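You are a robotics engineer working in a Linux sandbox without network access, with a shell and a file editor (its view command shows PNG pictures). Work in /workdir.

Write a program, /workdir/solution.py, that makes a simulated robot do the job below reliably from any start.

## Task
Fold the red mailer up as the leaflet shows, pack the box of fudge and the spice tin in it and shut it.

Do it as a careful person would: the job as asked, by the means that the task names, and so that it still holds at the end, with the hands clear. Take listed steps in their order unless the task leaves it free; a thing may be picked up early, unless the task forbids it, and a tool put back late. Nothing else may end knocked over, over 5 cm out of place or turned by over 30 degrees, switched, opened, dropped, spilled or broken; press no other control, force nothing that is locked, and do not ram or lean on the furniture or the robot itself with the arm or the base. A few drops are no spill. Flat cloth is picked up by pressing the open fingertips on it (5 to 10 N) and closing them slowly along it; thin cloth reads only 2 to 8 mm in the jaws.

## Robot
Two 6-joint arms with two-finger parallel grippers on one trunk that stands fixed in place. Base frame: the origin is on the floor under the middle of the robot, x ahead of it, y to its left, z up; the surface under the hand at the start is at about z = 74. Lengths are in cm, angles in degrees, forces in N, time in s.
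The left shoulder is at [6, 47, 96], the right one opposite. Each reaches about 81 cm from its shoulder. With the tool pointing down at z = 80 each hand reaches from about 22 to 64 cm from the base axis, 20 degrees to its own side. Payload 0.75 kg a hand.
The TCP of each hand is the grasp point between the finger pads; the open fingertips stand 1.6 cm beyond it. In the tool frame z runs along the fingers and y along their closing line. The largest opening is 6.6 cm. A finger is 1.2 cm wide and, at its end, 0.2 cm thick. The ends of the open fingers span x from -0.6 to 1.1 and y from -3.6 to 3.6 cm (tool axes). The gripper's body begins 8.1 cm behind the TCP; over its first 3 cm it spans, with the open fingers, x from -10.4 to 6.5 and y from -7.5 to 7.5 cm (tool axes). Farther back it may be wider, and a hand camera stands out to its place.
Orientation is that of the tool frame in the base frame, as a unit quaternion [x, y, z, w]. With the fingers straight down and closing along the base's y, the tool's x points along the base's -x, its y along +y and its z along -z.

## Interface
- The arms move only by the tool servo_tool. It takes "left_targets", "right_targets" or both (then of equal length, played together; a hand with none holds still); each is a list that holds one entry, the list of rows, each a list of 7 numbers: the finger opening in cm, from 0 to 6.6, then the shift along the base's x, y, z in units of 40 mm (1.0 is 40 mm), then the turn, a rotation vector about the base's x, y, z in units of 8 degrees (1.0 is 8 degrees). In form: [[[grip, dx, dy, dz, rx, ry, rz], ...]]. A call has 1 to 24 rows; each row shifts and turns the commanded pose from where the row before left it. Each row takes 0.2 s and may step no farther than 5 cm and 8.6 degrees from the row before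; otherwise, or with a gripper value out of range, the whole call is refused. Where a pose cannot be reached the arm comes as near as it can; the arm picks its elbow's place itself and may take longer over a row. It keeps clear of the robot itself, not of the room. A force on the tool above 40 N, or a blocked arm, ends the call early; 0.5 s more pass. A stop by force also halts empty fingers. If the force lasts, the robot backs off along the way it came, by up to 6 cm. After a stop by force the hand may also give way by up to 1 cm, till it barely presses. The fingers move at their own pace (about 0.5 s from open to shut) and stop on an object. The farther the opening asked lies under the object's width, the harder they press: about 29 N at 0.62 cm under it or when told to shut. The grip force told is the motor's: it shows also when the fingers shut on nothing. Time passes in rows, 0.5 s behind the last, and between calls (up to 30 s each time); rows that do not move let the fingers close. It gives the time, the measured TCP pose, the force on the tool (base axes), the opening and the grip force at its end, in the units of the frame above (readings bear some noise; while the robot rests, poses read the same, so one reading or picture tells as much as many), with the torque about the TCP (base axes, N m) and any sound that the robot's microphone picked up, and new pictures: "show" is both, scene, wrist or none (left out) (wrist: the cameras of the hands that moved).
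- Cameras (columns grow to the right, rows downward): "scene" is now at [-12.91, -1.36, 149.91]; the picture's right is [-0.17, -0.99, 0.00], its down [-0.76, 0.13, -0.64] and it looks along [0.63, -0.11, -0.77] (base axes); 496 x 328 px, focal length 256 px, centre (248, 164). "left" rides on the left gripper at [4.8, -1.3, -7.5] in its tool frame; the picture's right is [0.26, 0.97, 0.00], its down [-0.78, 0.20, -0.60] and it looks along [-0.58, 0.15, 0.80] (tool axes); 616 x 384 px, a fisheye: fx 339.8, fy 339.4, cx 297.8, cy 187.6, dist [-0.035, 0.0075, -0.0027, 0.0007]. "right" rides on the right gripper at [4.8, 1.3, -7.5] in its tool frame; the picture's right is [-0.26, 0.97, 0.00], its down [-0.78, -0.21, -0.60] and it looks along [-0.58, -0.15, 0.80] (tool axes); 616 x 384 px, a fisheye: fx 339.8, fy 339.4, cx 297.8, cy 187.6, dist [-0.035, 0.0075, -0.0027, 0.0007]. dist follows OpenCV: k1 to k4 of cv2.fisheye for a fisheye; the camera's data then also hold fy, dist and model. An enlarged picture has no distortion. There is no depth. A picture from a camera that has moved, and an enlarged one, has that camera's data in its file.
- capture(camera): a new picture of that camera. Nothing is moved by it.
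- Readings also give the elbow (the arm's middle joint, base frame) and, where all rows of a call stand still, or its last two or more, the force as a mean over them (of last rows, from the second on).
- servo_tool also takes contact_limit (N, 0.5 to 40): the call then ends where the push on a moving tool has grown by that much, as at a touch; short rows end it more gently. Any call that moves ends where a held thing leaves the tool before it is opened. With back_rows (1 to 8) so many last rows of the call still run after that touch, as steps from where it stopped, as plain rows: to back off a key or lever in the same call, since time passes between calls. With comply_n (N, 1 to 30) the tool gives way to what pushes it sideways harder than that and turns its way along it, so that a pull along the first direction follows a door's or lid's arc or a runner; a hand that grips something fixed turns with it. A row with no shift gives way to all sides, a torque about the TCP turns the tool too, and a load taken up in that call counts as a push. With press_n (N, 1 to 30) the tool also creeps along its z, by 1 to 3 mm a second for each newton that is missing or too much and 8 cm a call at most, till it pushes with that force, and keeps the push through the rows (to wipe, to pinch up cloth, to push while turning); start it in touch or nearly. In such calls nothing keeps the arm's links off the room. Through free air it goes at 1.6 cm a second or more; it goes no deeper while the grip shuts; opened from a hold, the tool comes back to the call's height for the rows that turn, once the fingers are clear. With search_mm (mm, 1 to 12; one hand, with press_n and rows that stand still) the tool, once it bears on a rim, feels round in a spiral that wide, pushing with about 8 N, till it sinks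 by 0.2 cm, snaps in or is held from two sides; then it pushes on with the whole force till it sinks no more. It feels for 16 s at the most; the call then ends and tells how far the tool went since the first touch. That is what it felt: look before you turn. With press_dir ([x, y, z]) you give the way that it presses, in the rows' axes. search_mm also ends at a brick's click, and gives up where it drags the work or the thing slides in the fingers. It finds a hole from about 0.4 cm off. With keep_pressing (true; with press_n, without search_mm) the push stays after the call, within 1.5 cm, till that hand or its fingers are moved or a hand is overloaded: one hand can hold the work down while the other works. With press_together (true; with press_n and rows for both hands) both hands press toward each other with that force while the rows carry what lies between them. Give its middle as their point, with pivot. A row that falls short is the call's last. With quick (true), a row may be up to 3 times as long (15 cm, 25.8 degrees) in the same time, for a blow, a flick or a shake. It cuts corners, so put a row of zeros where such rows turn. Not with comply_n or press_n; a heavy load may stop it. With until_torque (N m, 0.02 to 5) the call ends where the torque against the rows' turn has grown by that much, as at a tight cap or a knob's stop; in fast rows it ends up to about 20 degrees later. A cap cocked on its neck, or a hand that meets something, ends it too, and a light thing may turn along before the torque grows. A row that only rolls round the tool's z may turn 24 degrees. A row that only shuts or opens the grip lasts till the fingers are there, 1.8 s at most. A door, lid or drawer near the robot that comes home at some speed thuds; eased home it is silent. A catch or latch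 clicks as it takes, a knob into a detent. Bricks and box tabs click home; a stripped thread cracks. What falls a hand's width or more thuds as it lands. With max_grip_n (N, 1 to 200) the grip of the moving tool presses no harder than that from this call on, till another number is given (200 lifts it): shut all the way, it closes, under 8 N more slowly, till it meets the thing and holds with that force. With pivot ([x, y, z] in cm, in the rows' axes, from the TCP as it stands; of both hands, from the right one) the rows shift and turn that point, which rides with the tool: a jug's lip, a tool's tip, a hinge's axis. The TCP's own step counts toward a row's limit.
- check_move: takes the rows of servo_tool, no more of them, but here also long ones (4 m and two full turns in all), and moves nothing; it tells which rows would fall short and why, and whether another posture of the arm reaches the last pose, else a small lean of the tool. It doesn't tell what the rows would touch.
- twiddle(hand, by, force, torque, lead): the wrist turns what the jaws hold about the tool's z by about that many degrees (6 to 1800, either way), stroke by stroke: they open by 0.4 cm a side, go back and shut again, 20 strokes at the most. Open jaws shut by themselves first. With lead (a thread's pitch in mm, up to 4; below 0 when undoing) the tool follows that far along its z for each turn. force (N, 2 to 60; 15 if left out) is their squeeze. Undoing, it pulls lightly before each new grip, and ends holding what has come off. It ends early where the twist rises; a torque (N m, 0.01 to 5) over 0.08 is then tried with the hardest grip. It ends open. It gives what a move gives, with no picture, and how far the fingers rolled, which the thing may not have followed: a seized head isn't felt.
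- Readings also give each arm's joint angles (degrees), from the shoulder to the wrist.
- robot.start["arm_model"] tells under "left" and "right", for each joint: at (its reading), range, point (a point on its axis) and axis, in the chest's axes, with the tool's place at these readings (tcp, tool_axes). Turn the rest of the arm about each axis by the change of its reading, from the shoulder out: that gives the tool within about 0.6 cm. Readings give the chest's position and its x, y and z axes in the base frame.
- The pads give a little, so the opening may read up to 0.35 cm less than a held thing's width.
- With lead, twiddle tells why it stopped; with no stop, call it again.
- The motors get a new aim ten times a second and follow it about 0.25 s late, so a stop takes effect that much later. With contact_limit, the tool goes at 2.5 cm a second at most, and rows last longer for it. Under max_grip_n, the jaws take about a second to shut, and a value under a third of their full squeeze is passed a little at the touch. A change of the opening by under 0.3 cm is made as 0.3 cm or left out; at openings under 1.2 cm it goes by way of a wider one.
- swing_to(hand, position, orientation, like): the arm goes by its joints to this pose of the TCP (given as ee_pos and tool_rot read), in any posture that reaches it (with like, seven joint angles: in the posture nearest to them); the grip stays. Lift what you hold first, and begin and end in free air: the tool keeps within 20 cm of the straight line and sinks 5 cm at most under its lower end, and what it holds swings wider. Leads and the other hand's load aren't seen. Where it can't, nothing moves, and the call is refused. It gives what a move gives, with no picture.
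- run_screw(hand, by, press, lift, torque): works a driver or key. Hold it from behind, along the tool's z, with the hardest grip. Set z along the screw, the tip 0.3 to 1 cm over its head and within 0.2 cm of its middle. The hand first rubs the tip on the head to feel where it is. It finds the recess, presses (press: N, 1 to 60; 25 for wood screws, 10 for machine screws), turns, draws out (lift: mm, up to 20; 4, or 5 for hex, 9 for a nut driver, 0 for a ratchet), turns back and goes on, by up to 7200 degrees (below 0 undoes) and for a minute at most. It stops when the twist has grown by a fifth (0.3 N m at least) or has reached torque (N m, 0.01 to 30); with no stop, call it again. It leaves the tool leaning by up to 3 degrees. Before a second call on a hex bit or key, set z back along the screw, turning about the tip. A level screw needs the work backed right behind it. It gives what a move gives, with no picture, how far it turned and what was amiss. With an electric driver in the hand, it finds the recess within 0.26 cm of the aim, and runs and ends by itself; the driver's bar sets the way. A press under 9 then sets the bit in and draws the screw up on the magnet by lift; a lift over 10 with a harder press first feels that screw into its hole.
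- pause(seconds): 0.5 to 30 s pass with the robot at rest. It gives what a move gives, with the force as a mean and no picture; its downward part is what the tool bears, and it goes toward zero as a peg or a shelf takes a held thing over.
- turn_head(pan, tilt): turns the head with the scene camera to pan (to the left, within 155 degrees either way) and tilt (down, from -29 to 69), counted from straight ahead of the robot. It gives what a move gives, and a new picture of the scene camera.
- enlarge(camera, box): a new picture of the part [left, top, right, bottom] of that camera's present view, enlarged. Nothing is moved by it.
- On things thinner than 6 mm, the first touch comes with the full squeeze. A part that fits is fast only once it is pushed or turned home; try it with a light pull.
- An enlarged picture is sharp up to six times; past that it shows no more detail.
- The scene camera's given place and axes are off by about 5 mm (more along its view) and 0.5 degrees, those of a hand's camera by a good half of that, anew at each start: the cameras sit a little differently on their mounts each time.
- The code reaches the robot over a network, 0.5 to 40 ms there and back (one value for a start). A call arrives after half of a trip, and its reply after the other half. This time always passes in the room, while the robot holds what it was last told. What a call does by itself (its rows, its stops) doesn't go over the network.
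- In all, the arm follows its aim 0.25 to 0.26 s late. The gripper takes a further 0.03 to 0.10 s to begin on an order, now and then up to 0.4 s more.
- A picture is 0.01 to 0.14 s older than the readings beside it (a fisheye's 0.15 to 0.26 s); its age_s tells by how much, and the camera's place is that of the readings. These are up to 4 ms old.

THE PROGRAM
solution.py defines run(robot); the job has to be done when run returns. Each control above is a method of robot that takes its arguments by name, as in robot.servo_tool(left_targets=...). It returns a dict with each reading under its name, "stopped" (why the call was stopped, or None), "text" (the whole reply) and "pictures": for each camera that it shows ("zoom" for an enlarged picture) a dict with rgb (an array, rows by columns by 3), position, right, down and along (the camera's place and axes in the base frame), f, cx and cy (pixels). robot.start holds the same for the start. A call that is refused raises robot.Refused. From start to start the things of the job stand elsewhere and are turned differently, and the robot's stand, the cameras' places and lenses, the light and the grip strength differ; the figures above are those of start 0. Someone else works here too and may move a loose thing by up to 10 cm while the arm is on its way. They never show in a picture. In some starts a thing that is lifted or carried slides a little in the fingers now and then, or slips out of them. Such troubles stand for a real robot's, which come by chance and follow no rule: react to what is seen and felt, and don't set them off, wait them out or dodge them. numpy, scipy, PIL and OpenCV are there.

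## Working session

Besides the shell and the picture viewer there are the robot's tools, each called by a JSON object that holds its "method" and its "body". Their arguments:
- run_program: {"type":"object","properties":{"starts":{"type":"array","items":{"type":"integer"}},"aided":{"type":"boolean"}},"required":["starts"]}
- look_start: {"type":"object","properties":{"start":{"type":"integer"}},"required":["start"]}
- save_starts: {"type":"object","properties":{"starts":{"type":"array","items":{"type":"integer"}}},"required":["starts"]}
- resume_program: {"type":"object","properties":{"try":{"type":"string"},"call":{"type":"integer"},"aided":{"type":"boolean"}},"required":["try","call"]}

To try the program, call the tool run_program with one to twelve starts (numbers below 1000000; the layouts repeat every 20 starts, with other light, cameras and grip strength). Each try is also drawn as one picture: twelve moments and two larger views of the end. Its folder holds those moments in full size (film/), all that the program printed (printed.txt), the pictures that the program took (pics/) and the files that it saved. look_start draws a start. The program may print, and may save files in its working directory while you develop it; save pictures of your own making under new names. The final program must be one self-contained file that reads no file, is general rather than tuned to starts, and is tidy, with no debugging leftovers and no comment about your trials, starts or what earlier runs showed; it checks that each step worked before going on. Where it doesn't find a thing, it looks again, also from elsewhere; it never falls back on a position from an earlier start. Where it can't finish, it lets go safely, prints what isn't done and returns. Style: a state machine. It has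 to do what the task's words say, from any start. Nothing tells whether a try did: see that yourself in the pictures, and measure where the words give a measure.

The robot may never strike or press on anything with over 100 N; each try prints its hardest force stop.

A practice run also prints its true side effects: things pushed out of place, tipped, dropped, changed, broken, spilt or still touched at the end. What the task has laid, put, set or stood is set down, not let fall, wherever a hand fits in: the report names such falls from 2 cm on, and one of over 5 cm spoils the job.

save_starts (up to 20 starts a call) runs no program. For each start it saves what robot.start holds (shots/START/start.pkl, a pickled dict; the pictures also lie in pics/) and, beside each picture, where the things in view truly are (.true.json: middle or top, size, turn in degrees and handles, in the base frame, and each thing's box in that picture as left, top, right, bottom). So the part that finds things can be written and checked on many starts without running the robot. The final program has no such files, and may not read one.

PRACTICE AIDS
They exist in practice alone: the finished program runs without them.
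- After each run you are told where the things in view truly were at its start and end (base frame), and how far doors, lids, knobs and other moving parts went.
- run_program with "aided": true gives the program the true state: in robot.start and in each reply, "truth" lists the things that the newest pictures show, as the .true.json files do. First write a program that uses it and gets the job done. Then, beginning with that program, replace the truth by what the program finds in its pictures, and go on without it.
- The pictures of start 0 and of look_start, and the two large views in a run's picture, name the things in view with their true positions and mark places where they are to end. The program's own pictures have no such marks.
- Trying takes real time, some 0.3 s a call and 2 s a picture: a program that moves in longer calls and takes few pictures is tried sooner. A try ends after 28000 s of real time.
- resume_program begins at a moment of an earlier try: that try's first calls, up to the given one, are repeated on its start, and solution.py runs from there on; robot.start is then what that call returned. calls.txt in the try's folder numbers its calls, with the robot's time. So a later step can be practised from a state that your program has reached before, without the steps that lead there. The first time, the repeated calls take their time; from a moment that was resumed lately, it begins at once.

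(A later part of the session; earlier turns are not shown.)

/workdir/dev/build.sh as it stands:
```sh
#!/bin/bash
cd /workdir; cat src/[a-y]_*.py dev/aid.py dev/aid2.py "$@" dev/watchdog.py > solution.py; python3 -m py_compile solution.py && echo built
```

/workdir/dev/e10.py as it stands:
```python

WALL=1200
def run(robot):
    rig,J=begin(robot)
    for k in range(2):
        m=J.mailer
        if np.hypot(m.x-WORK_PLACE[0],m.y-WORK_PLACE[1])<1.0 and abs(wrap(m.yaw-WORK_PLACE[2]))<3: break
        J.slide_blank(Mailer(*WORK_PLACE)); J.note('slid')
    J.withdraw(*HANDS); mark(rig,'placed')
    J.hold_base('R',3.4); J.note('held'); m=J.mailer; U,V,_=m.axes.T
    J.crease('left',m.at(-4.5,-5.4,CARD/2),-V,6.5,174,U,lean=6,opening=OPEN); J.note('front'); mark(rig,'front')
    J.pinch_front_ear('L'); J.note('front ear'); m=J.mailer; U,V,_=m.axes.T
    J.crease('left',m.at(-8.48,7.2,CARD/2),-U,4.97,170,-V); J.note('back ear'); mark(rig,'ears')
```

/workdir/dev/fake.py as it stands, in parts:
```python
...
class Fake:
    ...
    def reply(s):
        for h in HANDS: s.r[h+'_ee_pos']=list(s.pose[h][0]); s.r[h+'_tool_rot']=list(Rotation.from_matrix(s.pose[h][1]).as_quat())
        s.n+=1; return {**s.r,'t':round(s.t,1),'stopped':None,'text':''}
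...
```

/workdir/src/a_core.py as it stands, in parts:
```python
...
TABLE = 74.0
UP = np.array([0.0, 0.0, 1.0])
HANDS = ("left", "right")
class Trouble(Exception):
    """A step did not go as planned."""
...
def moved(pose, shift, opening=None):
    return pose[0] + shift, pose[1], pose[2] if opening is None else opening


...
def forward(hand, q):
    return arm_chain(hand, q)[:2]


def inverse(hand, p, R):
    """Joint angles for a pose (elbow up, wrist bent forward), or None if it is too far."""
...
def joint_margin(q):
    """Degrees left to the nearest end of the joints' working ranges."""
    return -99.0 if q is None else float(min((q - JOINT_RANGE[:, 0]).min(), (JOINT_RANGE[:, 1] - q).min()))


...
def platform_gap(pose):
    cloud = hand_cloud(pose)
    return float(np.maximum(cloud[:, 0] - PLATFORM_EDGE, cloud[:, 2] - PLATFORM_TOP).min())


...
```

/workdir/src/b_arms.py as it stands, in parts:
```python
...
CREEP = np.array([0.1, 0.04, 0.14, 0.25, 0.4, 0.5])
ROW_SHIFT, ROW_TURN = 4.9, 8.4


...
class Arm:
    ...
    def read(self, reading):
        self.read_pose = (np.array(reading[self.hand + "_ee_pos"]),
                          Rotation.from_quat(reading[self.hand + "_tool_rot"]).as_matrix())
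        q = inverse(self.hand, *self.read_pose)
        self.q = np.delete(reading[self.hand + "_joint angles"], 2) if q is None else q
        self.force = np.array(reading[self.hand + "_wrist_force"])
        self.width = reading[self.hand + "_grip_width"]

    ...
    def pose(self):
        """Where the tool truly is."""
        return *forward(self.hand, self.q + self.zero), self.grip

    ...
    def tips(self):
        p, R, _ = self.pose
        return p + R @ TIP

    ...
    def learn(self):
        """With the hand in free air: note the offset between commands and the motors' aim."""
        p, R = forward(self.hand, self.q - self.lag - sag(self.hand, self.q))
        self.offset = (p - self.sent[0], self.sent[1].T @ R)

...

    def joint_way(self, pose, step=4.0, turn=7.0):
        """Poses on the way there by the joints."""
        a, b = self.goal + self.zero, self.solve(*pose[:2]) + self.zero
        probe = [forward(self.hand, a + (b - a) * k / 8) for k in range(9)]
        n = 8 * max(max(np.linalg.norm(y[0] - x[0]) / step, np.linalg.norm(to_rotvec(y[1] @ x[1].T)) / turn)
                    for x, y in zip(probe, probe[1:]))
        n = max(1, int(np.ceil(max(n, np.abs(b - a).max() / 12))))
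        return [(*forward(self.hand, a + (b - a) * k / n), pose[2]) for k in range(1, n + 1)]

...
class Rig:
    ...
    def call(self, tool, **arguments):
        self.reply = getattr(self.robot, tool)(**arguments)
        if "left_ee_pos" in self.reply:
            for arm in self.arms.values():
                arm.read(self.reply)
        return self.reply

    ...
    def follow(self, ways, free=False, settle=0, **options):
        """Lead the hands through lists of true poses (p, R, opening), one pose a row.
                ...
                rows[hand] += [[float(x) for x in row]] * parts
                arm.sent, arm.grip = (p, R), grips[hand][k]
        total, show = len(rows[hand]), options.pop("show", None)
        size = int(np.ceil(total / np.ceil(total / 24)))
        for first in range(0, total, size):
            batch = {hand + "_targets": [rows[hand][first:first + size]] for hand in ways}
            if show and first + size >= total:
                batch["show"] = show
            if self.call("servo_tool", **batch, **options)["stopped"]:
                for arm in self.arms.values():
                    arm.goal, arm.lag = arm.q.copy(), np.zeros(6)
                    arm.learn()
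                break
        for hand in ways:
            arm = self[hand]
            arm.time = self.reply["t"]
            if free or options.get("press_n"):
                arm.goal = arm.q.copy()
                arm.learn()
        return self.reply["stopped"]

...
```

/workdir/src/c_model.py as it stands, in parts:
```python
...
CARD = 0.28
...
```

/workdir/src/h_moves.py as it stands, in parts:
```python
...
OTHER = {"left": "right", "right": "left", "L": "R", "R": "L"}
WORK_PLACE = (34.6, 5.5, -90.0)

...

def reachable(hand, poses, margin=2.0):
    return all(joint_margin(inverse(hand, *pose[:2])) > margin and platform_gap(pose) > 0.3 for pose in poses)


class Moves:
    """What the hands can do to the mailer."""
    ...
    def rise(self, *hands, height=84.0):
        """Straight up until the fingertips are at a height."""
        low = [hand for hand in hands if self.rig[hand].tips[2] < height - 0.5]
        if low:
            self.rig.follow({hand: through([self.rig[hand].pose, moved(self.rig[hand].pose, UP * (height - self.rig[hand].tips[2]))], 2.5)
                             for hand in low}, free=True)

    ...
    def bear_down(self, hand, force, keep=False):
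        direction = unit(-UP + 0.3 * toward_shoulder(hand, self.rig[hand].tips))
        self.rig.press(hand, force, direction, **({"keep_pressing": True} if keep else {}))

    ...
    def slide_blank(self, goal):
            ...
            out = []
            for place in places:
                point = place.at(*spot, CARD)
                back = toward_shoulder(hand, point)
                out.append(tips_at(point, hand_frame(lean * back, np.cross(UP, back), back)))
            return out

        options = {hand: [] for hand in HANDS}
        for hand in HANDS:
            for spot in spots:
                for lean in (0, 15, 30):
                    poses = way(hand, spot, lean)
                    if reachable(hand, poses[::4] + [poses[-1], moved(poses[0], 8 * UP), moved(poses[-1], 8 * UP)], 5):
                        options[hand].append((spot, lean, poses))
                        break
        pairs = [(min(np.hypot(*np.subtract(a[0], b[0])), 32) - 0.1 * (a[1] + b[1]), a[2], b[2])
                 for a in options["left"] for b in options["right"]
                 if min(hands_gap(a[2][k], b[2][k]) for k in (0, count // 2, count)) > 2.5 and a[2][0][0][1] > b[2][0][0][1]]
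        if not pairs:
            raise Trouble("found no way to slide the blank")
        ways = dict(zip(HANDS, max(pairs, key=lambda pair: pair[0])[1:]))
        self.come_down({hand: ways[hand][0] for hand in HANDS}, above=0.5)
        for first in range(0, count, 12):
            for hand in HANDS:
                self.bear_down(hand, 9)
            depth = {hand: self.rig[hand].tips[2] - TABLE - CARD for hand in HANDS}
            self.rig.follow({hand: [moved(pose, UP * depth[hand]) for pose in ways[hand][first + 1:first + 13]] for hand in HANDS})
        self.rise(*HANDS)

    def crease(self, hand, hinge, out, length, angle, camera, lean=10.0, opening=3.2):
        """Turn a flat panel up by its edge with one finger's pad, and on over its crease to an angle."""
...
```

```bash
cd /workdir && python3 - <<'EOF'
s=open('src/b_arms.py').read()
s=s.replace('''    def joint_way(self''','''    def can_reach(self, poses, margin=2.0):
        """Whether the joints and the robot's own body let the hand get to all these poses."""
        for p, R, opening in poses:
            q = inverse(self.hand, p, R)
            if joint_margin(q) < margin or platform_gap((*forward(self.hand, q - self.zero), opening)) < BODY_MARGIN:
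                return False
        return True

    def joint_way(self''')
s=s.replace("ROW_SHIFT, ROW_TURN = 4.9, 8.4","ROW_SHIFT, ROW_TURN = 4.9, 8.4\nBODY_MARGIN = 1.0")
s=s.replace('''            if self.call("servo_tool", **batch, **options)["stopped"]:
                for arm in self.arms.values():
                    arm.goal, arm.lag = arm.q.copy(), np.zeros(6)
                    arm.learn()
                break
''','''            reply = self.call("servo_tool", **batch, **options)
            short = "out of reach" in reply["text"]
            if reply["stopped"] or short:
                for arm in self.arms.values():
                    arm.goal, arm.lag = arm.q.copy(), np.zeros(6)
                    arm.learn()
                if short or "contact_limit" not in options:
                    raise Trouble("a move fell short" if short else reply["stopped"])
                break
''')
open('src/b_arms.py','w').write(s)
s=open('src/h_moves.py').read()
s=s.replace('''def reachable(hand, poses, margin=2.0):
    return all(joint_margin(inverse(hand, *pose[:2])) > margin and platform_gap(pose) > 0.3 for pose in poses)


''','')
s=s.replace("if reachable(hand, poses[::4]","if self.rig[hand].can_reach(poses[::4]")
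s=s.replace("WORK_PLACE = (34.6, 5.5, -90.0)","WORK_PLACE = (36.8, 5.5, -90.0)")
a=s.index("        for first in range(0, count, 12):"); b=s.index("        self.rise(*HANDS)\n\n    def crease")
s=s[:a]+'''        for hand in HANDS:
            self.bear_down(hand, 9)
        depth = {hand: self.rig[hand].tips[2] - TABLE - CARD for hand in HANDS}
        self.rig.follow({hand: [moved(pose, UP * depth[hand]) for pose in ways[hand][1:]] for hand in HANDS},
                        settle=2, press_n=9, press_dir=[0.0, 0.0, -1.0])
'''+s[b:]
open('src/h_moves.py','w').write(s)
EOF
sed -i 's/^WALL=1200$/WALL=1200; VERBOSE=1/' dev/e10.py; dev/build.sh dev/e10.py && python3 dev/fake.py 13 x 2>&1 | tail -12 | cut -c1-220
```

```text
built
   [servo_tool t=36.5 rows=10] l tips=[32.4  17.18 77.4 ] F=[ 0.5 -0.2  0.4] g=3.8
   [servo_tool t=37.8 rows=4] l tips=[32.4  17.18 84.  ] F=[ 0.5 -0.2  0.4] g=3.8
front ear t 37.8 calls 16 gap 5.1 plat 7.0 [array([ 48.,  18., 107.,  -0.,  55., 138.]), array([ 48.,  48.,  78.,  23.,  40., 122.])]
   [servo_tool t=41.9 rows=18] l tips=[44.   18.17 75.98] F=[ 0.5 -0.2  0.4] g=3.2
   [servo_tool t=43.0 rows=3] l tips=[44.   18.17 74.98] F=[ 0.5 -0.2  0.4] g=3.2
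   [servo_tool t=47.5 rows=20] l tips=[44.   15.86 77.21] F=[ 0.5 -0.2  0.4] g=3.2
   [servo_tool t=51.8 rows=19] l tips=[44.    8.79 75.06] F=[ 0.5 -0.2  0.4] g=3.2
creased t 51.8 calls 20 gap 1.8 plat 9 [array([42., 47., 75.,  9., 52., 37.]), array([ 48.,  48.,  78.,  23.,  40., 122.])]
   [servo_tool t=54.1 rows=9] l tips=[44.   14.62 80.5 ] F=[ 0.5 -0.2  0.4] g=3.2
   [servo_tool t=55.2 rows=3] l tips=[44.   14.62 84.  ] F=[ 0.5 -0.2  0.4] g=3.2
back ear t 55.2 calls 22 gap 1.8 plat 9 [array([37., 32., 84.,  9., 58., 32.]), array([ 48.,  48.,  78.,  23.,  40., 122.])]
#### MARK ears t 55.2
```

{"method": "run_program", "body": {"starts": [0,13], "aided": true}}

```text
start 0: the program ran to its end; ended at 98 s after 49 calls; force stops 0; side effects: gift mailer is still touched; picture: runs/015_start0/film.png
truly, at the start (base frame, cm): red mailer middle [37.1, 13.8, 74.1], turned -60.0 degrees; box of fudge middle [46.4, -17.6, 74.9], turned 20.0 degrees; red mailer inside top [37.4, 14.0, 74.3], turned -60.0 degrees; spice tin middle [61.3, -19.2, 74.9], turned -130.0 degrees; red mailer right inner wall middle [46.6, -2.9, 74.1], turned to 0.0 degrees (shut 90.0, open 0.0); red mailer right front ear middle [35.1, 0.1, 74.1], turned to -0.0 degrees (shut 90.0, open 0.0); red mailer right wall top middle [44.9, 0.1, 74.1], turned to 0.0 degrees (shut 90.0, open 0.0); red mailer front wall middle [29.6, 9.5, 74.1], turned to 0.0 degrees (shut 90.0, open 0.0); red mailer left front ear middle [24.3, 19.0, 74.1], turned to -0.0 degrees (shut 90.0, open 0.0); red mailer left outer wall middle [31.1, 24.3, 74.1], turned to -0.0 degrees (shut 90.0, open 0.0); red mailer right outer wall middle [43.1, 3.3, 74.1], turned to -0.0 degrees (shut 90.0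, open 0.0); red mailer left wall top middle [29.3, 27.4, 74.1], turned to 0.0 degrees (shut 90.0, open 0.0); red mailer back wall middle [44.6, 18.1, 74.1], turned to -0.0 degrees (shut 90.0, open 0.0); red mailer left back ear middle [39.0, 27.4, 74.1], turned to 0.0 degrees (shut 90.0, open 0.0); red mailer left inner wall middle [27.5, 30.4, 74.1], turned to 0.0 degrees (shut 90.0, open 0.0); red mailer right back ear middle [49.9, 8.5, 74.1], turned to 0.0 degrees (shut 90.0, open 0.0)
truly, at the end (base frame, cm): red mailer middle [36.7, 6.0, 74.1], turned -86.0 degrees; box of fudge middle [46.4, -17.6, 74.9], turned 20.0 degrees; red mailer inside top [37.1, 6.0, 74.3], turned -86.0 degrees; spice tin middle [61.3, -19.2, 74.9], turned -130.0 degrees; red mailer right outer wall middle [37.5, -6.1, 74.2], turned to 0.0 degrees (shut 90.0, open 0.0); red mailer right back ear middle [45.9, -4.2, 74.2], turned to 0.0 degrees (shut 90.0, open 0.0); red mailer back wall middle [45.3, 6.6, 74.1], turned to 0.0 degrees (shut 90.0, open 0.0); red mailer right wall top middle [37.8, -9.6, 74.2], turned to -0.0 degrees (shut 90.0, open 0.0); red mailer left back ear middle [44.4, 17.5, 74.2], turned to 0.0 degrees (shut 90.0, open 0.0); red mailer right front ear middle [28.9, -5.5, 74.2], turned to 0.0 degrees (shut 90.0, open 0.0); red mailer right inner wall middle [38.0, -13.2, 74.2], turned to 0.0 degrees (shut 90.0, open 0.0); red mailer left outer wall middle [35.8, 18.1, 74.2], turned to 0.0 degrees (shut 90.0, open 0.0); red mailer right lid wing middle [54.5, -2.8, 74.2], turned to 0.0 degrees (shut 90.0, open 0.0); red mailer front wall middle [28.1, 5.4, 74.2], turned to 0.1 degrees (shut 90.0, open 0.0); red mailer left wall top middle [35.5, 21.7, 74.2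], turned to -0.0 degrees (shut 90.0, open 0.0); red mailer left lid wing middle [53.0, 17.3, 74.2], turned to 0.0 degrees (shut 90.0, open 0.0)
truly, parts that move: red mailer right inner wall turns from 90 (shut) to 0 (open) degrees: 0 at the start, 0 to 0.1 on the way, 0 at the end; red mailer right front ear turns from 90 (shut) to 0 (open) degrees: -0 at the start, -0 to -0 on the way, 0 at the end; red mailer right wall top turns from 90 (shut) to 0 (open) degrees: 0 at the start, -0.1 to 0 on the way, -0 at the end; red mailer front wall turns from 90 (shut) to 0 (open) degrees: 0 at the start, 0 to 0.1 on the way, 0.1 at the end; red mailer left front ear turns from 90 (shut) to 0 (open) degrees: -0 at the start, -0 to -0 on the way, 0 at the end; red mailer left outer wall turns from 90 (shut) to 0 (open) degrees: -0 at the start, -0 to -0 on the way, 0 at the end; red mailer right outer wall turns from 90 (shut) to 0 (open) degrees: -0 at the start, -0 to -0 on the way, 0 at the end; red mailer left wall top turns from 90 (shut) to 0 (open) degrees: 0 at the start, -0.2 to 0 on the way, -0 at the end

start 13: the program ran to its end; ended at 100 s after 49 calls; force stops 0; side effects: gift mailer is still touched; picture: runs/015_start13/film.png
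truly, at the start (base frame, cm): red mailer middle [33.2, 8.8, 74.1], turned -50.0 degrees; box of fudge middle [48.3, -19.3, 74.9], turned 10.0 degrees; red mailer inside top [33.5, 9.1, 74.3], turned -50.0 degrees; spice tin middle [59.1, -10.1, 74.9], turned -24.0 degrees; red mailer left back ear middle [32.8, 22.6, 74.1], turned to 0.0 degrees (shut 90.0, open 0.0); red mailer back wall middle [39.9, 14.4, 74.1], turned to -0.0 degrees (shut 90.0, open 0.0); red mailer left lid wing middle [40.0, 27.5, 74.1], turned to 0.0 degrees (shut 90.0, open 0.0); red mailer lid middle [46.4, 19.8, 74.1], turned to -0.0 degrees (shut 90.0, open 0.0); red mailer left outer wall middle [25.5, 18.2, 74.1], turned to -0.0 degrees (shut 90.0, open 0.0); red mailer right front ear middle [33.5, -5.0, 74.1], turned to -0.0 degrees (shut 90.0, open 0.0); red mailer left wall top middle [23.2, 20.9, 74.1], turned to 0.0 degrees (shut 90.0, open 0.0); red mailer tuck flap middle [52.6, 24.9, 74.1], turned to -0.0 degrees (shut 90.0, open 0.0); red mailer left inner wall middle [20.9, 23.6, 74.1], turned to 0.0 degrees (shut 90.0, open 0.0); red mailer right back ear middle [46.7, 5.9, 74.1], turned to 0.0 degrees (shut 90.0, open 0.0); red mailer right wall top middle [43.2, -3.2, 74.1], turned to 0.0 degrees (shut 90.0, open 0.0); red mailer right inner wall middle [45.4, -6.0, 74.1], turned to 0.0 degrees (shut 90.0, open 0.0)
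truly, at the end (base frame, cm): red mailer middle [37.2, 6.0, 74.1], turned -90.0 degrees; box of fudge middle [48.3, -19.3, 74.9], turned 10.0 degrees; red mailer inside top [37.6, 6.0, 74.3], turned -90.0 degrees; spice tin middle [59.1, -10.1, 74.9], turned -24.0 degrees; red mailer right back ear middle [45.7, -4.8, 74.2], turned to 0.0 degrees (shut 90.0, open 0.0); red mailer right outer wall middle [37.2, -6.1, 74.2], turned to 0.0 degrees (shut 90.0, open 0.0); red mailer back wall middle [45.8, 6.0, 74.1], turned to 0.0 degrees (shut 90.0, open 0.0); red mailer right wall top middle [37.3, -9.7, 74.2], turned to -0.0 degrees (shut 90.0, open 0.0); red mailer left back ear middle [45.6, 16.9, 74.5], turned to 7.5 degrees (shut 90.0, open 0.0); red mailer right inner wall middle [37.3, -13.2, 74.2], turned to 0.0 degrees (shut 90.0, open 0.0); red mailer right front ear middle [28.7, -4.9, 74.2], turned to 0.0 degrees (shut 90.0, open 0.0); red mailer right lid wing middle [54.4, -4.0, 74.2], turned to 0.0 degrees (shut 90.0, open 0.0); red mailer left outer wall middle [37.1, 18.1, 74.2], turned to 0.0 degrees (shut 90.0, open 0.0); red mailer front wall middle [28.5, 5.9, 74.2], turned to 1.1 degrees (shut 90.0, open 0.0); red mailer left lid wing middle [54.2, 16.2, 74.2], turned to 0.0 degrees (shut 90.0, open 0.0); red mailer lid middle [54.3, 6.1, 74.1], turned to -0.0 degrees (shut 90.0, open 0.0)
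truly, parts that move: red mailer left back ear turns from 90 (shut) to 0 (open) degrees: 0 at the start, 0 to 7.5 on the way, 7.5 at the end; red mailer back wall turns from 90 (shut) to 0 (open) degrees: -0 at the start, -0 to -0 on the way, 0 at the end; red mailer left lid wing turns from 90 (shut) to 0 (open) degrees: 0 at the start, 0 to 0 on the way, 0 at the end; red mailer lid turns from 90 (shut) to 0 (open) degrees: -0 at the start, -0 to -0 on the way, -0 at the end; red mailer left outer wall turns from 90 (shut) to 0 (open) degrees: -0 at the start, -0 to -0 on the way, 0 at the end; red mailer right front ear turns from 90 (shut) to 0 (open) degrees: -0 at the start, -0 to -0 on the way, 0 at the end; red mailer left wall top turns from 90 (shut) to 0 (open) degrees: 0 at the start, -0.1 to 0 on the way, -0.1 at the end; red mailer tuck flap turns from 90 (shut) to 0 (open) degrees: -0 at the start, -0 to -0 on the way, 0 at the end
```

```bash
cd /workdir && for s in 0 13; do sed -n '7,200p' runs/015_start$s/log.txt | grep -v enlarge | cut -c1-200; echo; done
```

```text
   [servo_tool t=19.2 rows=18] l tips=[27.91 30.19 75.73] F=[ 0.9 -0.8  2. ] g=0.0 r tips=[46.76 -2.79 75.67] F=[-0.2  0.5  1.4] g=0.0
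   [servo_tool t=20.4 rows=3] l tips=[27.93 30.17 74.86] F=[ 0.7 -0.5  1.8] g=0.0 r tips=[46.39 -3.03 74.86] F=[0.9 0.7 0.3] g=0.0
   [servo_tool t=22.1 rows=6] l tips=[27.48 30.57 74.31] F=[-0.3 -0.2 -1. ] g=0.0
   [servo_tool t=23.8 rows=6] r tips=[46.37 -3.07 74.27] F=[-2.7 -2.1 13.5] g=0.0
   [servo_tool t=27.9 rows=18] l tips=[37.51 24.12 74.38] F=[-5.7  5.9 11. ] g=0.0 r tips=[ 37.79 -12.56  74.36] F=[ 5.7  4.1 12.1] g=0.0
   [servo_tool t=29.5 rows=5] l tips=[37.45 24.1  83.65] F=[-0.3  0.1 -2.8] g=0.0 r tips=[ 36.29 -13.62  81.46] F=[ 0.3 -0.4 -2.4] g=0.0
slid t=29.5 | l p=[37.62 23.97 85.26] e=[0. 0. 0.] F=[-0.3  0.1 -2.8] g=0.0 | r p=[ 36.19 -13.72  83.08] e=[0. 0. 0.] F=[ 0.3 -0.4 -2.4] g=0.0
   slid M=[36.7, 7.1, 74.2] -79.0 tilt 0
   [servo_tool t=31.5 rows=7] l tips=[32.75 25.63 75.73] F=[-0.6  0.2  1.3] g=0.0 r tips=[ 40.33 -11.57  76.26] F=[0.7 0.7 2.1] g=0.0
   [servo_tool t=32.8 rows=4] l tips=[33.55 25.9  74.88] F=[-2.6  0.9  0.5] g=0.0 r tips=[ 40.35 -11.59  74.82] F=[-2.4 -3.3  1.7] g=0.0
   [servo_tool t=34.5 rows=6] l tips=[33.71 25.8  74.36] F=[-3.1  1.9 15.9] g=0.0
   [servo_tool t=36.2 rows=6] r tips=[ 40.46 -11.41  74.15] F=[-0.9 -0.4 15.6] g=0.0
   [servo_tool t=38.6 rows=9] l tips=[36.29 24.56 74.37] F=[-6.3  4.7 12.4] g=0.0 r tips=[ 37.24 -13.37  74.15] F=[ 6.9  3.1 11.4] g=0.0
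   [servo_tool t=40.1 rows=5] l tips=[36.28 24.88 83.58] F=[ 0.6 -0.3 -2.3] g=0.0 r tips=[ 36.06 -14.33  82.06] F=[ 0.6  1.4 -2.7] g=0.0
slid t=40.1 | l p=[36.5  24.73 85.18] e=[0. 0. 0.] F=[ 0.6 -0.3 -2.3] g=0.0 | r p=[ 36.27 -14.12  83.65] e=[0. 0. 0.] F=[ 0.6  1.4 -2.7] g=0.0
   slid M=[36.5, 5.8, 74.2] -86.0 tilt 0
   [servo_tool t=41.0 rows=2] r tips=[ 36.13 -14.27  84.06] F=[-0.9  0.  -3.3] g=0.0
   [servo_tool t=45.8 rows=21] l tips=[31.22 31.61 93.77] F=[ 1.1 -1.5 -0.3] g=0.0 r tips=[ 31.03 -21.63  93.56] F=[ 2.1  2.2 -0.6] g=0.0
#### MARK placed t 45.8
   [servo_tool t=48.5 rows=11] r tips=[40.27 -0.46 75.86] F=[0.7 0.8 1. ] g=0.0
   [servo_tool t=49.6 rows=3] r tips=[40.41 -0.51 74.93] F=[-3.1 -3.2  0.4] g=0.0
   [servo_tool t=51.3 rows=6] r tips=[40.67 -0.16 74.26] F=[-2.8 -3.8 18.9] g=0.0
held t=51.3 | l p=[31.14 31.93 95.34] e=[-0.07  0.06 -0.02] F=[ 2.1 -1.  -1.1] g=0.0 | r p=[40.7  -1.03 75.63] e=[0. 0. 0.] F=[-2.8 -3.8 18.9] g=0.0
   held M=[36.6, 5.9, 74.1] -86.0 tilt 0
   [servo_tool t=54.3 rows=12] l tips=[26.6   9.58 75.83] F=[-0.8  0.3  0.4] g=6.57
   [servo_tool t=55.4 rows=3] l tips=[26.95  9.7  75.04] F=[ 0.3 -1.3  1.2] g=6.57
   [servo_tool t=60.0 rows=20] l tips=[29.5   9.84 78.01] F=[-0.5  0.  -2.1] g=6.57
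   [servo_tool t=64.5 rows=20] l tips=[39.32 10.49 75.09] F=[-2.2  2.6  0.5] g=6.57
creased t=64.5 | l p=[39.13 10.73 76.68] e=[ 0.   -0.12  0.06] F=[-2.2  2.6  0.5] g=6.57 | r p=[40.71 -1.01 75.63] e=[ 0.01  0.01 -0.  ] F=[-2.6 -2.7 16.8] g=0.0
   creased M=[36.6, 6.0, 74.1] -86.0 tilt 0
   [servo_tool t=67.0 rows=10] l tips=[31.82 10.04 81.96] F=[ 0.7 -0.3 -2.3] g=6.57
   [servo_tool t=67.9 rows=2] l tips=[31.75 10.14 83.96] F=[ 0.5 -0.3 -1.7] g=6.57
front t=67.9 | l p=[31.57 10.38 85.55] e=[0. 0. 0.] F=[ 0.5 -0.3 -1.7] g=6.57 | r p=[40.71 -1.01 75.63] e=[ 0.01  0.01 -0.  ] F=[-2.8 -2.5 16.2] g=0.0
   front M=[36.6, 6.0, 74.1] -86.0 tilt 0
#### MARK front t 67.9
   [servo_tool t=69.7 rows=6] l tips=[25.82 17.39 78.42] F=[ 1.  -0.7  1.4] g=3.75
   [servo_tool t=70.8 rows=3] l tips=[25.82 17.32 77.4 ] F=[1.1 0.3 1.7] g=3.75
   [servo_tool t=74.0 rows=13] l tips=[32.23 14.79 77.56] F=[-1.1  2.6 -0.4] g=3.75
   [servo_tool t=76.9 rows=12] l tips=[30.93 11.46 77.4 ] F=[ 1.8 -2.2 -2.6] g=0.34
pinched t=76.9 | l p=[30.91 11.72 79.  ] e=[0.08 0.08 0.  ] F=[ 1.8 -2.2 -2.6] g=0.34 | r p=[40.72 -0.99 75.63] e=[ 0.02  0.03 -0.  ] F=[-2.5 -4.7 19.8] g=0.0
   pinched M=[36.6, 6.0, 74.1] -86.0 tilt 0
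   [servo_tool t=79.5 rows=10] l tips=[31.41 17.21 77.4 ] F=[ 2.3 -3.1 -1.9] g=3.63
   [servo_tool t=80.8 rows=4] l tips=[31.53 17.15 84.2 ] F=[-0.1  0.3 -1.8] g=3.63
front ear t=80.8 | l p=[31.51 17.41 85.79] e=[0. 0. 0.] F=[-0.1  0.3 -1.8] g=3.63 | r p=[40.73 -0.99 75.62] e=[ 0.03  0.03 -0.  ] F=[-0.9 -1.9 17.9] g=0.0
   front ear M=[36.6, 6.0, 74.1] -86.0 tilt 0
   [servo_tool t=84.8 rows=17] l tips=[42.7  19.54 75.72] F=[ 0.4 -1.6  1.4] g=3.22
   [servo_tool t=85.9 rows=3] l tips=[43.17 18.85 75.11] F=[-2.6  1.6  1.1] g=3.22
   [servo_tool t=90.4 rows=20] l tips=[42.96 17.1  76.86] F=[-0.5 -0.1 -1.9] g=3.22
   [servo_tool t=94.9 rows=20] l tips=[43.48  9.73 75.09] F=[-1.9  1.6  1.2] g=3.22
creased t=94.9 | l p=[43.71 10.03 76.67] e=[-0.07 -0.05  0.04] F=[-1.9  1.6  1.2] g=3.22 | r p=[40.74 -0.98 75.62] e=[ 0.04  0.05 -0.  ] F=[-1.6 -3.5 18.6] g=0.0
   creased M=[36.7, 6.0, 74.1] -86.0 tilt 0
   [servo_tool t=97.3 rows=9] l tips=[42.95 15.53 80.21] F=[ 3.2 -3.2 -1.3] g=3.22
   [servo_tool t=98.4 rows=3] l tips=[43.14 15.52 83.98] F=[ 0.7 -0.4 -1.6] g=3.22
back ear t=98.4 | l p=[43.38 15.8  85.56] e=[0. 0. 0.] F=[ 0.7 -0.4 -1.6] g=3.22 | r p=[40.74 -0.97 75.62] e=[ 0.04  0.06 -0.  ] F=[-2.  -3.1 18.1] g=0.0
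   back ear M=[36.7, 6.0, 74.1] -86.0 tilt 0
#### MARK ears t 98.4

   [servo_tool t=18.9 rows=16] l tips=[39.44 28.48 75.67] F=[ 1.4 -0.5  1.9] g=0.0 r tips=[45.28 -5.42 75.75] F=[1.2 0.8 1.1] g=0.0
   [servo_tool t=20.1 rows=3] l tips=[39.46 28.29 74.73] F=[-1.8  0.9  1.2] g=0.0 r tips=[44.93 -5.43 74.75] F=[0.7 1.  1.3] g=0.0
   [servo_tool t=21.8 rows=6] l tips=[39.81 27.95 74.15] F=[-3.7  2.6 19.8] g=0.0
   [servo_tool t=23.6 rows=6] r tips=[44.79 -5.52 74.09] F=[-2.6 -4.3  9.3] g=0.0
   [servo_tool t=28.7 rows=23] l tips=[54.16 16.76 74.08] F=[-5.9  5.2  9.2] g=0.0 r tips=[ 38.06 -12.92  74.18] F=[ 6.8  2.5 11.7] g=0.0
   [servo_tool t=30.3 rows=5] l tips=[53.51 16.49 82.65] F=[ 0.5  0.2 -1.6] g=0.0 r tips=[ 36.49 -13.66  81.83] F=[ 0.4 -0.1 -1.6] g=0.0
slid t=30.3 | l p=[53.41 16.55 84.26] e=[0. 0. 0.] F=[ 0.5  0.2 -1.6] g=0.0 | r p=[ 36.68 -13.46  83.43] e=[0. 0. 0.] F=[ 0.4 -0.1 -1.6] g=0.0
   slid M=[36.5, 5.5, 74.2] -83.0 tilt 0
   [servo_tool t=32.9 rows=10] l tips=[33.96 24.35 76.19] F=[ 0.6 -1.1  1.1] g=0.0 r tips=[ 39.04 -13.47  76.09] F=[0.4 0.3 0.9] g=0.0
   [servo_tool t=34.4 rows=4] l tips=[34.23 24.35 74.79] F=[-2.8  3.1  1.1] g=0.0 r tips=[ 39.04 -13.08  74.89] F=[-1.6 -0.9  1.8] g=0.0
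   [servo_tool t=36.1 rows=6] l tips=[34.43 24.23 74.05] F=[-3.8  4.  21.3] g=0.0
   [servo_tool t=37.9 rows=6] r tips=[ 39.12 -13.04  74.17] F=[-0.5 -1.2 17.4] g=0.0
   [servo_tool t=39.8 rows=7] l tips=[36.03 24.47 74.03] F=[-6.9  1.4 10.9] g=0.0 r tips=[ 37.35 -13.66  74.17] F=[ 5.   0.1 11.9] g=0.0
   [servo_tool t=41.4 rows=5] l tips=[36.3  25.   83.46] F=[-0.2  0.1 -2.2] g=0.0 r tips=[ 36.15 -14.06  82.19] F=[ 0.2 -0.4 -2.4] g=0.0
slid t=41.4 | l p=[36.53 24.84 85.05] e=[0. 0. 0.] F=[-0.2  0.1 -2.2] g=0.0 | r p=[ 36.34 -13.84  83.79] e=[0. 0. 0.] F=[ 0.2 -0.4 -2.4] g=0.0
   slid M=[36.6, 5.5, 74.2] -87.0 tilt 0
   [servo_tool t=42.3 rows=2] l tips=[36.36 24.99 84.05] F=[ 0.2  0.1 -3.6] g=0.0 r tips=[ 36.17 -14.    84.03] F=[-0.3 -0.3 -1.9] g=0.0
   [servo_tool t=47.1 rows=21] l tips=[30.97 31.7  93.72] F=[ 1.5 -1.7  0.4] g=0.0 r tips=[ 30.94 -21.79  93.69] F=[ 2.7  3.1 -0.3] g=0.0
#### MARK placed t 47.1
   [servo_tool t=49.9 rows=11] r tips=[40.37 -0.92 75.95] F=[2.  1.2 1.3] g=0.0
   [servo_tool t=51.0 rows=3] r tips=[40.38 -0.79 74.68] F=[-3.4 -2.6  1.1] g=0.0
   [servo_tool t=52.8 rows=6] r tips=[40.62 -0.37 74.31] F=[-2.5 -3.7 18.2] g=0.0
held t=52.8 | l p=[30.87 32.04 95.3 ] e=[-0.07  0.1  -0.02] F=[ 1.9 -0.9 -0.9] g=0.0 | r p=[40.64 -1.25 75.68] e=[0. 0. 0.] F=[-2.5 -3.7 18.2] g=0.0
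   held M=[36.7, 5.7, 74.1] -87.0 tilt 0
   [servo_tool t=55.7 rows=12] l tips=[26.98  9.73 75.88] F=[0.7 0.1 0.6] g=6.56
   [servo_tool t=56.9 rows=3] l tips=[27.02  9.67 74.97] F=[ 0.1 -0.1  1.1] g=6.56
   [servo_tool t=61.5 rows=20] l tips=[29.71  9.95 78.1 ] F=[ 0.6  0.8 -3.1] g=6.56
   [servo_tool t=66.0 rows=20] l tips=[39.61 10.3  75.16] F=[-2.1  2.8  0.8] g=6.56
creased t=66.0 | l p=[39.44 10.55 76.75] e=[ 0.1  -0.05  0.13] F=[-2.1  2.8  0.8] g=6.56 | r p=[40.73 -1.21 75.67] e=[ 0.09  0.04 -0.01] F=[-1.1 -3.3 18.3] g=0.0
   creased M=[37.1, 5.9, 74.1] -89.0 tilt 0 | front 1.1
   [servo_tool t=68.6 rows=10] l tips=[31.93 10.   81.93] F=[ 1.6 -1.  -1.8] g=6.56
   [servo_tool t=69.5 rows=2] l tips=[31.83  9.99 84.06] F=[ 0.3  0.4 -1.7] g=6.56
front t=69.5 | l p=[31.65 10.23 85.66] e=[0. 0. 0.] F=[ 0.3  0.4 -1.7] g=6.56 | r p=[40.73 -1.21 75.67] e=[ 0.09  0.04 -0.01] F=[-0.9 -3.3 17.4] g=0.0
   front M=[37.1, 5.9, 74.1] -89.0 tilt 0 | front 1.1
#### MARK front t 69.5
   [servo_tool t=71.3 rows=6] l tips=[27.17 17.9  78.7 ] F=[ 1.1 -0.2  0.2] g=3.76
   [servo_tool t=72.6 rows=4] l tips=[27.06 17.85 77.26] F=[ 0.9 -0.3  1.9] g=3.76
   [servo_tool t=75.8 rows=13] l tips=[33.07 15.02 77.37] F=[-2.1  2.4  0.5] g=3.76
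   [servo_tool t=78.7 rows=12] l tips=[31.63 11.58 77.36] F=[ 2.2 -2.8 -1.5] g=0.3
pinched t=78.7 | l p=[31.62 11.83 78.96] e=[-0.05 -0.02 -0.04] F=[ 2.2 -2.8 -1.5] g=0.3 | r p=[40.74 -1.2  75.67] e=[ 0.1   0.05 -0.01] F=[-0.6 -2.9 16.9] g=0.0
   pinched M=[37.1, 5.9, 74.1] -89.0 tilt 0 | front 1.1
   [servo_tool t=81.3 rows=10] l tips=[32.45 17.41 77.35] F=[ 1.7 -3.1 -2.1] g=3.85
   [servo_tool t=82.7 rows=4] l tips=[32.55 17.47 84.07] F=[-0.2  0.3 -2.7] g=3.85
front ear t=82.7 | l p=[32.55 17.72 85.67] e=[0. 0. 0.] F=[-0.2  0.3 -2.7] g=3.85 | r p=[40.74 -1.19 75.67] e=[ 0.1   0.05 -0.01] F=[-1.5 -2.8 18. ] g=0.0
   front ear M=[37.1, 5.9, 74.1] -89.0 tilt 0 | front 1.1
   [servo_tool t=86.6 rows=17] l tips=[44.02 18.66 76.12] F=[ 0.4 -1.   1.1] g=3.14
   [servo_tool t=87.8 rows=3] l tips=[44.12 18.71 74.82] F=[-2.6  1.   0.8] g=3.14
   [servo_tool t=92.3 rows=20] l tips=[44.06 16.55 76.87] F=[ 0.2 -0.4 -1.8] g=3.14
   [servo_tool t=96.7 rows=19] l tips=[44.34  9.25 75.11] F=[-2.8  3.4  1.2] g=3.14
creased t=96.7 | l p=[44.58  9.54 76.69] e=[ 0.09 -0.05  0.06] F=[-2.8  3.4  1.2] g=3.14 | r p=[40.75 -1.18 75.67] e=[ 0.12  0.07 -0.01] F=[-1.3 -2.5 17.1] g=0.0
   creased M=[37.2, 6.0, 74.1] -90.0 tilt 0 | back ear L 7.5 | front 1.1
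   [servo_tool t=99.1 rows=9] l tips=[44.15 15.18 80.18] F=[ 3.6 -2.7 -2.1] g=3.14
   [servo_tool t=100.2 rows=3] l tips=[44.16 15.3  84.04] F=[ 0.2  0.5 -3. ] g=3.14
back ear t=100.2 | l p=[44.41 15.57 85.62] e=[0. 0. 0.] F=[ 0.2  0.5 -3. ] g=3.14 | r p=[40.75 -1.18 75.67] e=[ 0.12  0.07 -0.01] F=[-1.4 -3.4 16.6] g=0.0
   back ear M=[37.2, 6.0, 74.1] -90.0 tilt 0 | back ear L 7.5 | front 1.1
#### MARK ears t 100.2
```

```bash
cd /workdir && cat dev/e8.py; cat src/d_calib.py
```

```text
WALL=700
def run(robot):
    rig=Rig(robot); m=dev_calibrate(rig,true_mailer(robot.start))
    U,V,Z=m.axes.T; L,Rr=rig['left'],rig['right']
    mode=NUM//20
    tilt={0:8,1:8,2:20,3:8}[mode]; pre={0:0.5,1:0.9,2:0.5,3:0.25}[mode]
    tip=np.array([0.25,3.3,1.6])
    RL=from_rotvec(-tilt*V)@tool_frame(-Z,-U); RR=from_rotvec(15*V)@tool_frame(-Z,-U)
    P=lambda p,R=RL:(p-R@tip,R)
    v=8.0; hinge=m.at(-8.48,v,0.14); Lr=4.97
    rig.travel({'left':(*P(m.at(-15,v,4)),OPEN),'right':(m.at(9,v,5)-RR@[0.25,0,1.6],RR,SHUT)}); say(rig,'above')
    rig.line('right',(m.at(9,v,0.8)-RR@[0.25,0,1.6],RR),free=True); say(rig,'near',['right'])
    rig.press('right',15,keep_pressing=True); say(rig,'hold',['right']); print('holder tip',m.axes.T@(Rr.pose[0]+Rr.pose[1]@[0.25,0,1.6]-m.at(0,0)))
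    where=lambda: m.axes.T@(L.pose[0]+L.pose[1]@tip-m.at(0,0))
    z0=0.2*sind(tilt)
    for A in (15,30,50,70,90):
        rig.line('left',P(m.at(-14.3,v,4)),step=3,free=True)
        rig.line('left',P(m.at(-14.3,v,0.8)),free=True); say(rig,'near',['left']); print(where())
        rig.line('left',P(m.at(-14.3,v,z0-0.2)),step=0.4); say(rig,'down',['left']); print(where())
        rig.line('left',P(m.at(-13.45+pre,v,z0-0.1)),step=0.3); say(rig,'edge',['left']); print(where())
        arc=lambda a,r: hinge+r*(-U*cosd(a)+Z*sind(a))
        for a0 in range(0,A,15 if A<40 else 30):
            a1=min(A,a0+(15 if A<40 else 30))
            rig.follow({'left':[P(arc(a,Lr-pre)) for a in np.arange(a0+3,a1+1,3)]},show='wrist'); say(rig,f'lift {a1}',['left']); print(where()); report(rig.reply)
        rig.line('left',P(arc(a1,Lr+1.5)),P(arc(a1,Lr+1.5)+2*Z-3*U),step=0.7,free=True,show='wrist'); report(rig.reply,f'released from {A}')
        T=truth(zoom(rig,m.at(-10,8),10)); a=T['back ear L']['now']; print('SET',A,a,T['red mailer']['centre'],T['red mailer']['yaw'])
        if a>3:
            rig.line('left',P(arc(a,3.5)+Z*3.5),P(arc(a,3.5)+Z*1.0),P(m.at(-12.5,v,0.2)),P(m.at(-12.5,v,4)),step=0.7,free=True,show='wrist'); report(rig.reply,'flattened')

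# --------------------------------------------------------------------------
# Cameras and calibration against the flat blank
# --------------------------------------------------------------------------
def project(camera, points):
    """Pixel places of points."""
    d = np.asarray(points) - camera["position"]
    x, y, z = d @ camera["right"], d @ camera["down"], d @ camera["along"]
    if camera.get("model") == "fisheye":
        r = np.hypot(x, y) + 1e-9
        angle = np.arctan2(r, z)
        scale = angle * np.polyval([*camera["dist"][::-1], 1.0], angle * angle) / r
        return np.stack([camera["cx"] + camera["f"] * x * scale, camera["cy"] + camera["fy"] * y * scale], -1) - 0.5
    z = np.maximum(z, 1e-3)
    return np.stack([camera["cx"] + camera["f"] * x / z, camera["cy"] + camera["f"] * y / z], -1) - 0.5


def shifted(camera, x):
    """The camera moved by x[:3] and turned about its own place by the rotation vector x[3:]."""
    R = from_rotvec(x[3:])
    return {**camera, "position": np.asarray(camera["position"]) + x[:3],
            **{axis: R @ np.asarray(camera[axis]) for axis in ("right", "down", "along")}}


def sample(image, xy):
    return cv2.remap(image, xy[..., 0].astype("f4"), xy[..., 1].astype("f4"), cv2.INTER_LINEAR,
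                     borderMode=cv2.BORDER_CONSTANT, borderValue=np.nan)


def fit_camera(picture, blank, reaches=(45, 40, 30, 20, 12, 8, 5, 4, 4)):
    """Shift of a camera that lays the blank's rim on the red-to-green edges, and its covariance."""
    smooth = cv2.GaussianBlur(picture["rgb"].astype("f4"), (0, 0), 0.7)
    red, green = smooth[..., 0].copy(), smooth[..., 1].copy()
    redness = (red - green) / (red + green + 20)
    points, normals = blank.at(0, 0) + RIM_POINTS @ blank.axes.T, RIM_NORMALS @ blank.axes.T
    x = np.zeros(6)
    for reach in reaches:
        camera = shifted(picture, x)
        start = project(camera, points)
        along = project(camera, points + 0.05 * np.cross(UP, normals)) - start
        across = np.stack([along[:, 1], -along[:, 0]], 1) / (np.linalg.norm(along, axis=1, keepdims=True) + 1e-9)
        across *= np.sign(((project(camera, points + 0.05 * normals) - start) * across).sum(1, keepdims=True))
        steps = np.arange(-reach - 4, reach + 4.1, 0.5)
        xy = start[:, None] + steps[None, :, None] * across[:, None]
        profile, r, g = sample(redness, xy), sample(red, xy), sample(green, xy)
        k = np.arange(len(steps) - 16)
        fits = (profile[:, k + 2] > 0.22) & (profile[:, k + 14] < 0.1) & (g[:, k + 14] > np.maximum(1.06 * r[:, k + 14], 60))
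        score = np.where(fits, np.nan_to_num(profile[:, k + 6] - profile[:, k + 10]), 0)
        score *= np.exp(-0.5 * (steps[k + 8] / (0.8 * reach)) ** 2)
        found = np.flatnonzero(score.max(1) > 0.04)
        if len(found) < 30:
            return None
        best = score.argmax(1)[found]
        part = profile[found[:, None], best[:, None] + np.arange(2, 15)]
        weight = np.clip((part - part[:, -1:]) / (part[:, :1] - part[:, -1:]), 0, 1)
        edge = start[found] + (steps[best + 2] + 0.5 * (np.nansum(weight, 1) - 0.5))[:, None] * across[found]
        prior = (2.0 if reach > 25 else 0.1) / np.array([3, 3, 3, 5, 5, 5])

        def misfit(y):
            return np.r_[((project(shifted(picture, y), points[found]) - edge) * across[found]).sum(1), y * prior]

        solution = least_squares(misfit, x, loss="cauchy", f_scale=max(1, reach / 5), max_nfev=12)
        x = solution.x
    if np.median(np.abs(solution.fun)) > 0.7:
        return None
    return x, np.linalg.inv(solution.jac.T @ solution.jac)


def hand_camera(arm, picture, q, zero, mount):
    """The shift of a hand camera from its given place, for joint zeros and a mounting error."""
    p, R = forward(arm.hand, q)
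    true_p, true_R = forward(arm.hand, q + zero)
    place = true_p + true_R @ (R.T @ (picture["position"] - p) + mount[:3])
    return np.r_[place - picture["position"], to_rotvec(true_R @ from_rotvec(mount[3:]) @ R.T)]


def calibrate(rig, views, blank, doubt=(0.6, 0.6, 1.0)):
    """Find joint zeros, camera mounts and the blank's true place from (hand, joints, picture) views."""
    fitted = []
    for hand, q, picture in views:
        fit = fit_camera(picture, blank)
        if fit is not None:
            spread = 0.36 * fit[1] + np.diag([0.02**2] * 3 + [0.06**2] * 3)
            fitted.append((hand, q, picture, fit[0], np.linalg.cholesky(np.linalg.inv(spread)).T))
    scale = np.r_[np.tile([0.7, 0.7, 0.7, 1.5, 2, 3, 0.25, 0.25, 0.25, 0.35, 0.35, 0.35], 2), doubt]

    def misfit(x):
        out = [x / scale]
        for hand, q, picture, seen, weight in fitted:
            own = x[:12] if hand == "left" else x[12:24]
            shift = hand_camera(rig[hand], picture, q, own[:6], own[6:])
            back = rot_z(-x[26])
            place = blank.at(0, 0) + back @ (picture["position"] + shift[:3] - blank.at(0, 0) - [x[24], x[25], 0])
            out.append(weight @ (np.r_[place - picture["position"], to_rotvec(back @ from_rotvec(shift[3:]))] - seen))
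        return np.concatenate(out)

    solution = least_squares(misfit, np.zeros(27), loss="soft_l1", f_scale=2.0, max_nfev=15)
    x = solution.x
    for hand, own in (("left", x[:12]), ("right", x[12:24])):
        rig[hand].zero, rig[hand].mount = own[:6], own[6:]
    errors = np.abs(solution.fun[27:]).reshape(-1, 6).max(1)
    good = {hand: sum(f[0] == hand and e < 6 for f, e in zip(fitted, errors)) for hand in HANDS}
    return Mailer(blank.x + x[24], blank.y + x[25], blank.yaw + x[26]), good
```

```bash
cd /workdir && ls runs/015_start0/pics | head -40; cat dev/mont.py; python3 dev/mont.py /tmp/w.png 2 1.0 runs/015_start0/pics/001_left.png runs/015_start0/pics/002_right.png runs/015_start13/pics/004_left.png runs/015_start13/pics/005_right.png
```

```text
000_left.json
000_left.png
000_right.json
000_right.png
000_scene.json
000_scene.png
001_left.json
001_left.png
001_right.json
001_right.png
002_left.json
002_left.png
002_right.json
002_right.png
004_left.json
004_left.png
004_right.json
004_right.png
005_left.json
005_left.png
005_right.json
005_right.png
007_left.json
007_left.png
007_right.json
007_right.png
016_zoom.json
016_zoom.png
025_zoom.json
025_zoom.png
033_zoom.json
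033_zoom.png
039_zoom.json
039_zoom.png
043_zoom.json
043_zoom.png
049_zoom.json
049_zoom.png
053_zoom.json
053_zoom.png
import sys,cv2,numpy as np,os
# usage: mont.py out cols scale files...
out=sys.argv[1]; cols=int(sys.argv[2]); sc=float(sys.argv[3]); fs=sys.argv[4:]
ims=[cv2.imread(f) for f in fs]
ims=[cv2.resize(i,None,fx=sc,fy=sc,interpolation=cv2.INTER_CUBIC if sc>1 else cv2.INTER_AREA) for i in ims]
H=max(i.shape[0] for i in ims); W=max(i.shape[1] for i in ims)
rows=(len(ims)+cols-1)//cols
M=np.zeros((rows*H,cols*W,3),np.uint8)
for k,(i,f) in enumerate(zip(ims,fs)):
    cv2.putText(i,os.path.basename(f)[:-4],(3,14),0,0.5,(0,255,255),1)
    M[k//cols*H:k//cols*H+i.shape[0],k%cols*W:k%cols*W+i.shape[1]]=i
cv2.imwrite(out,M)
```

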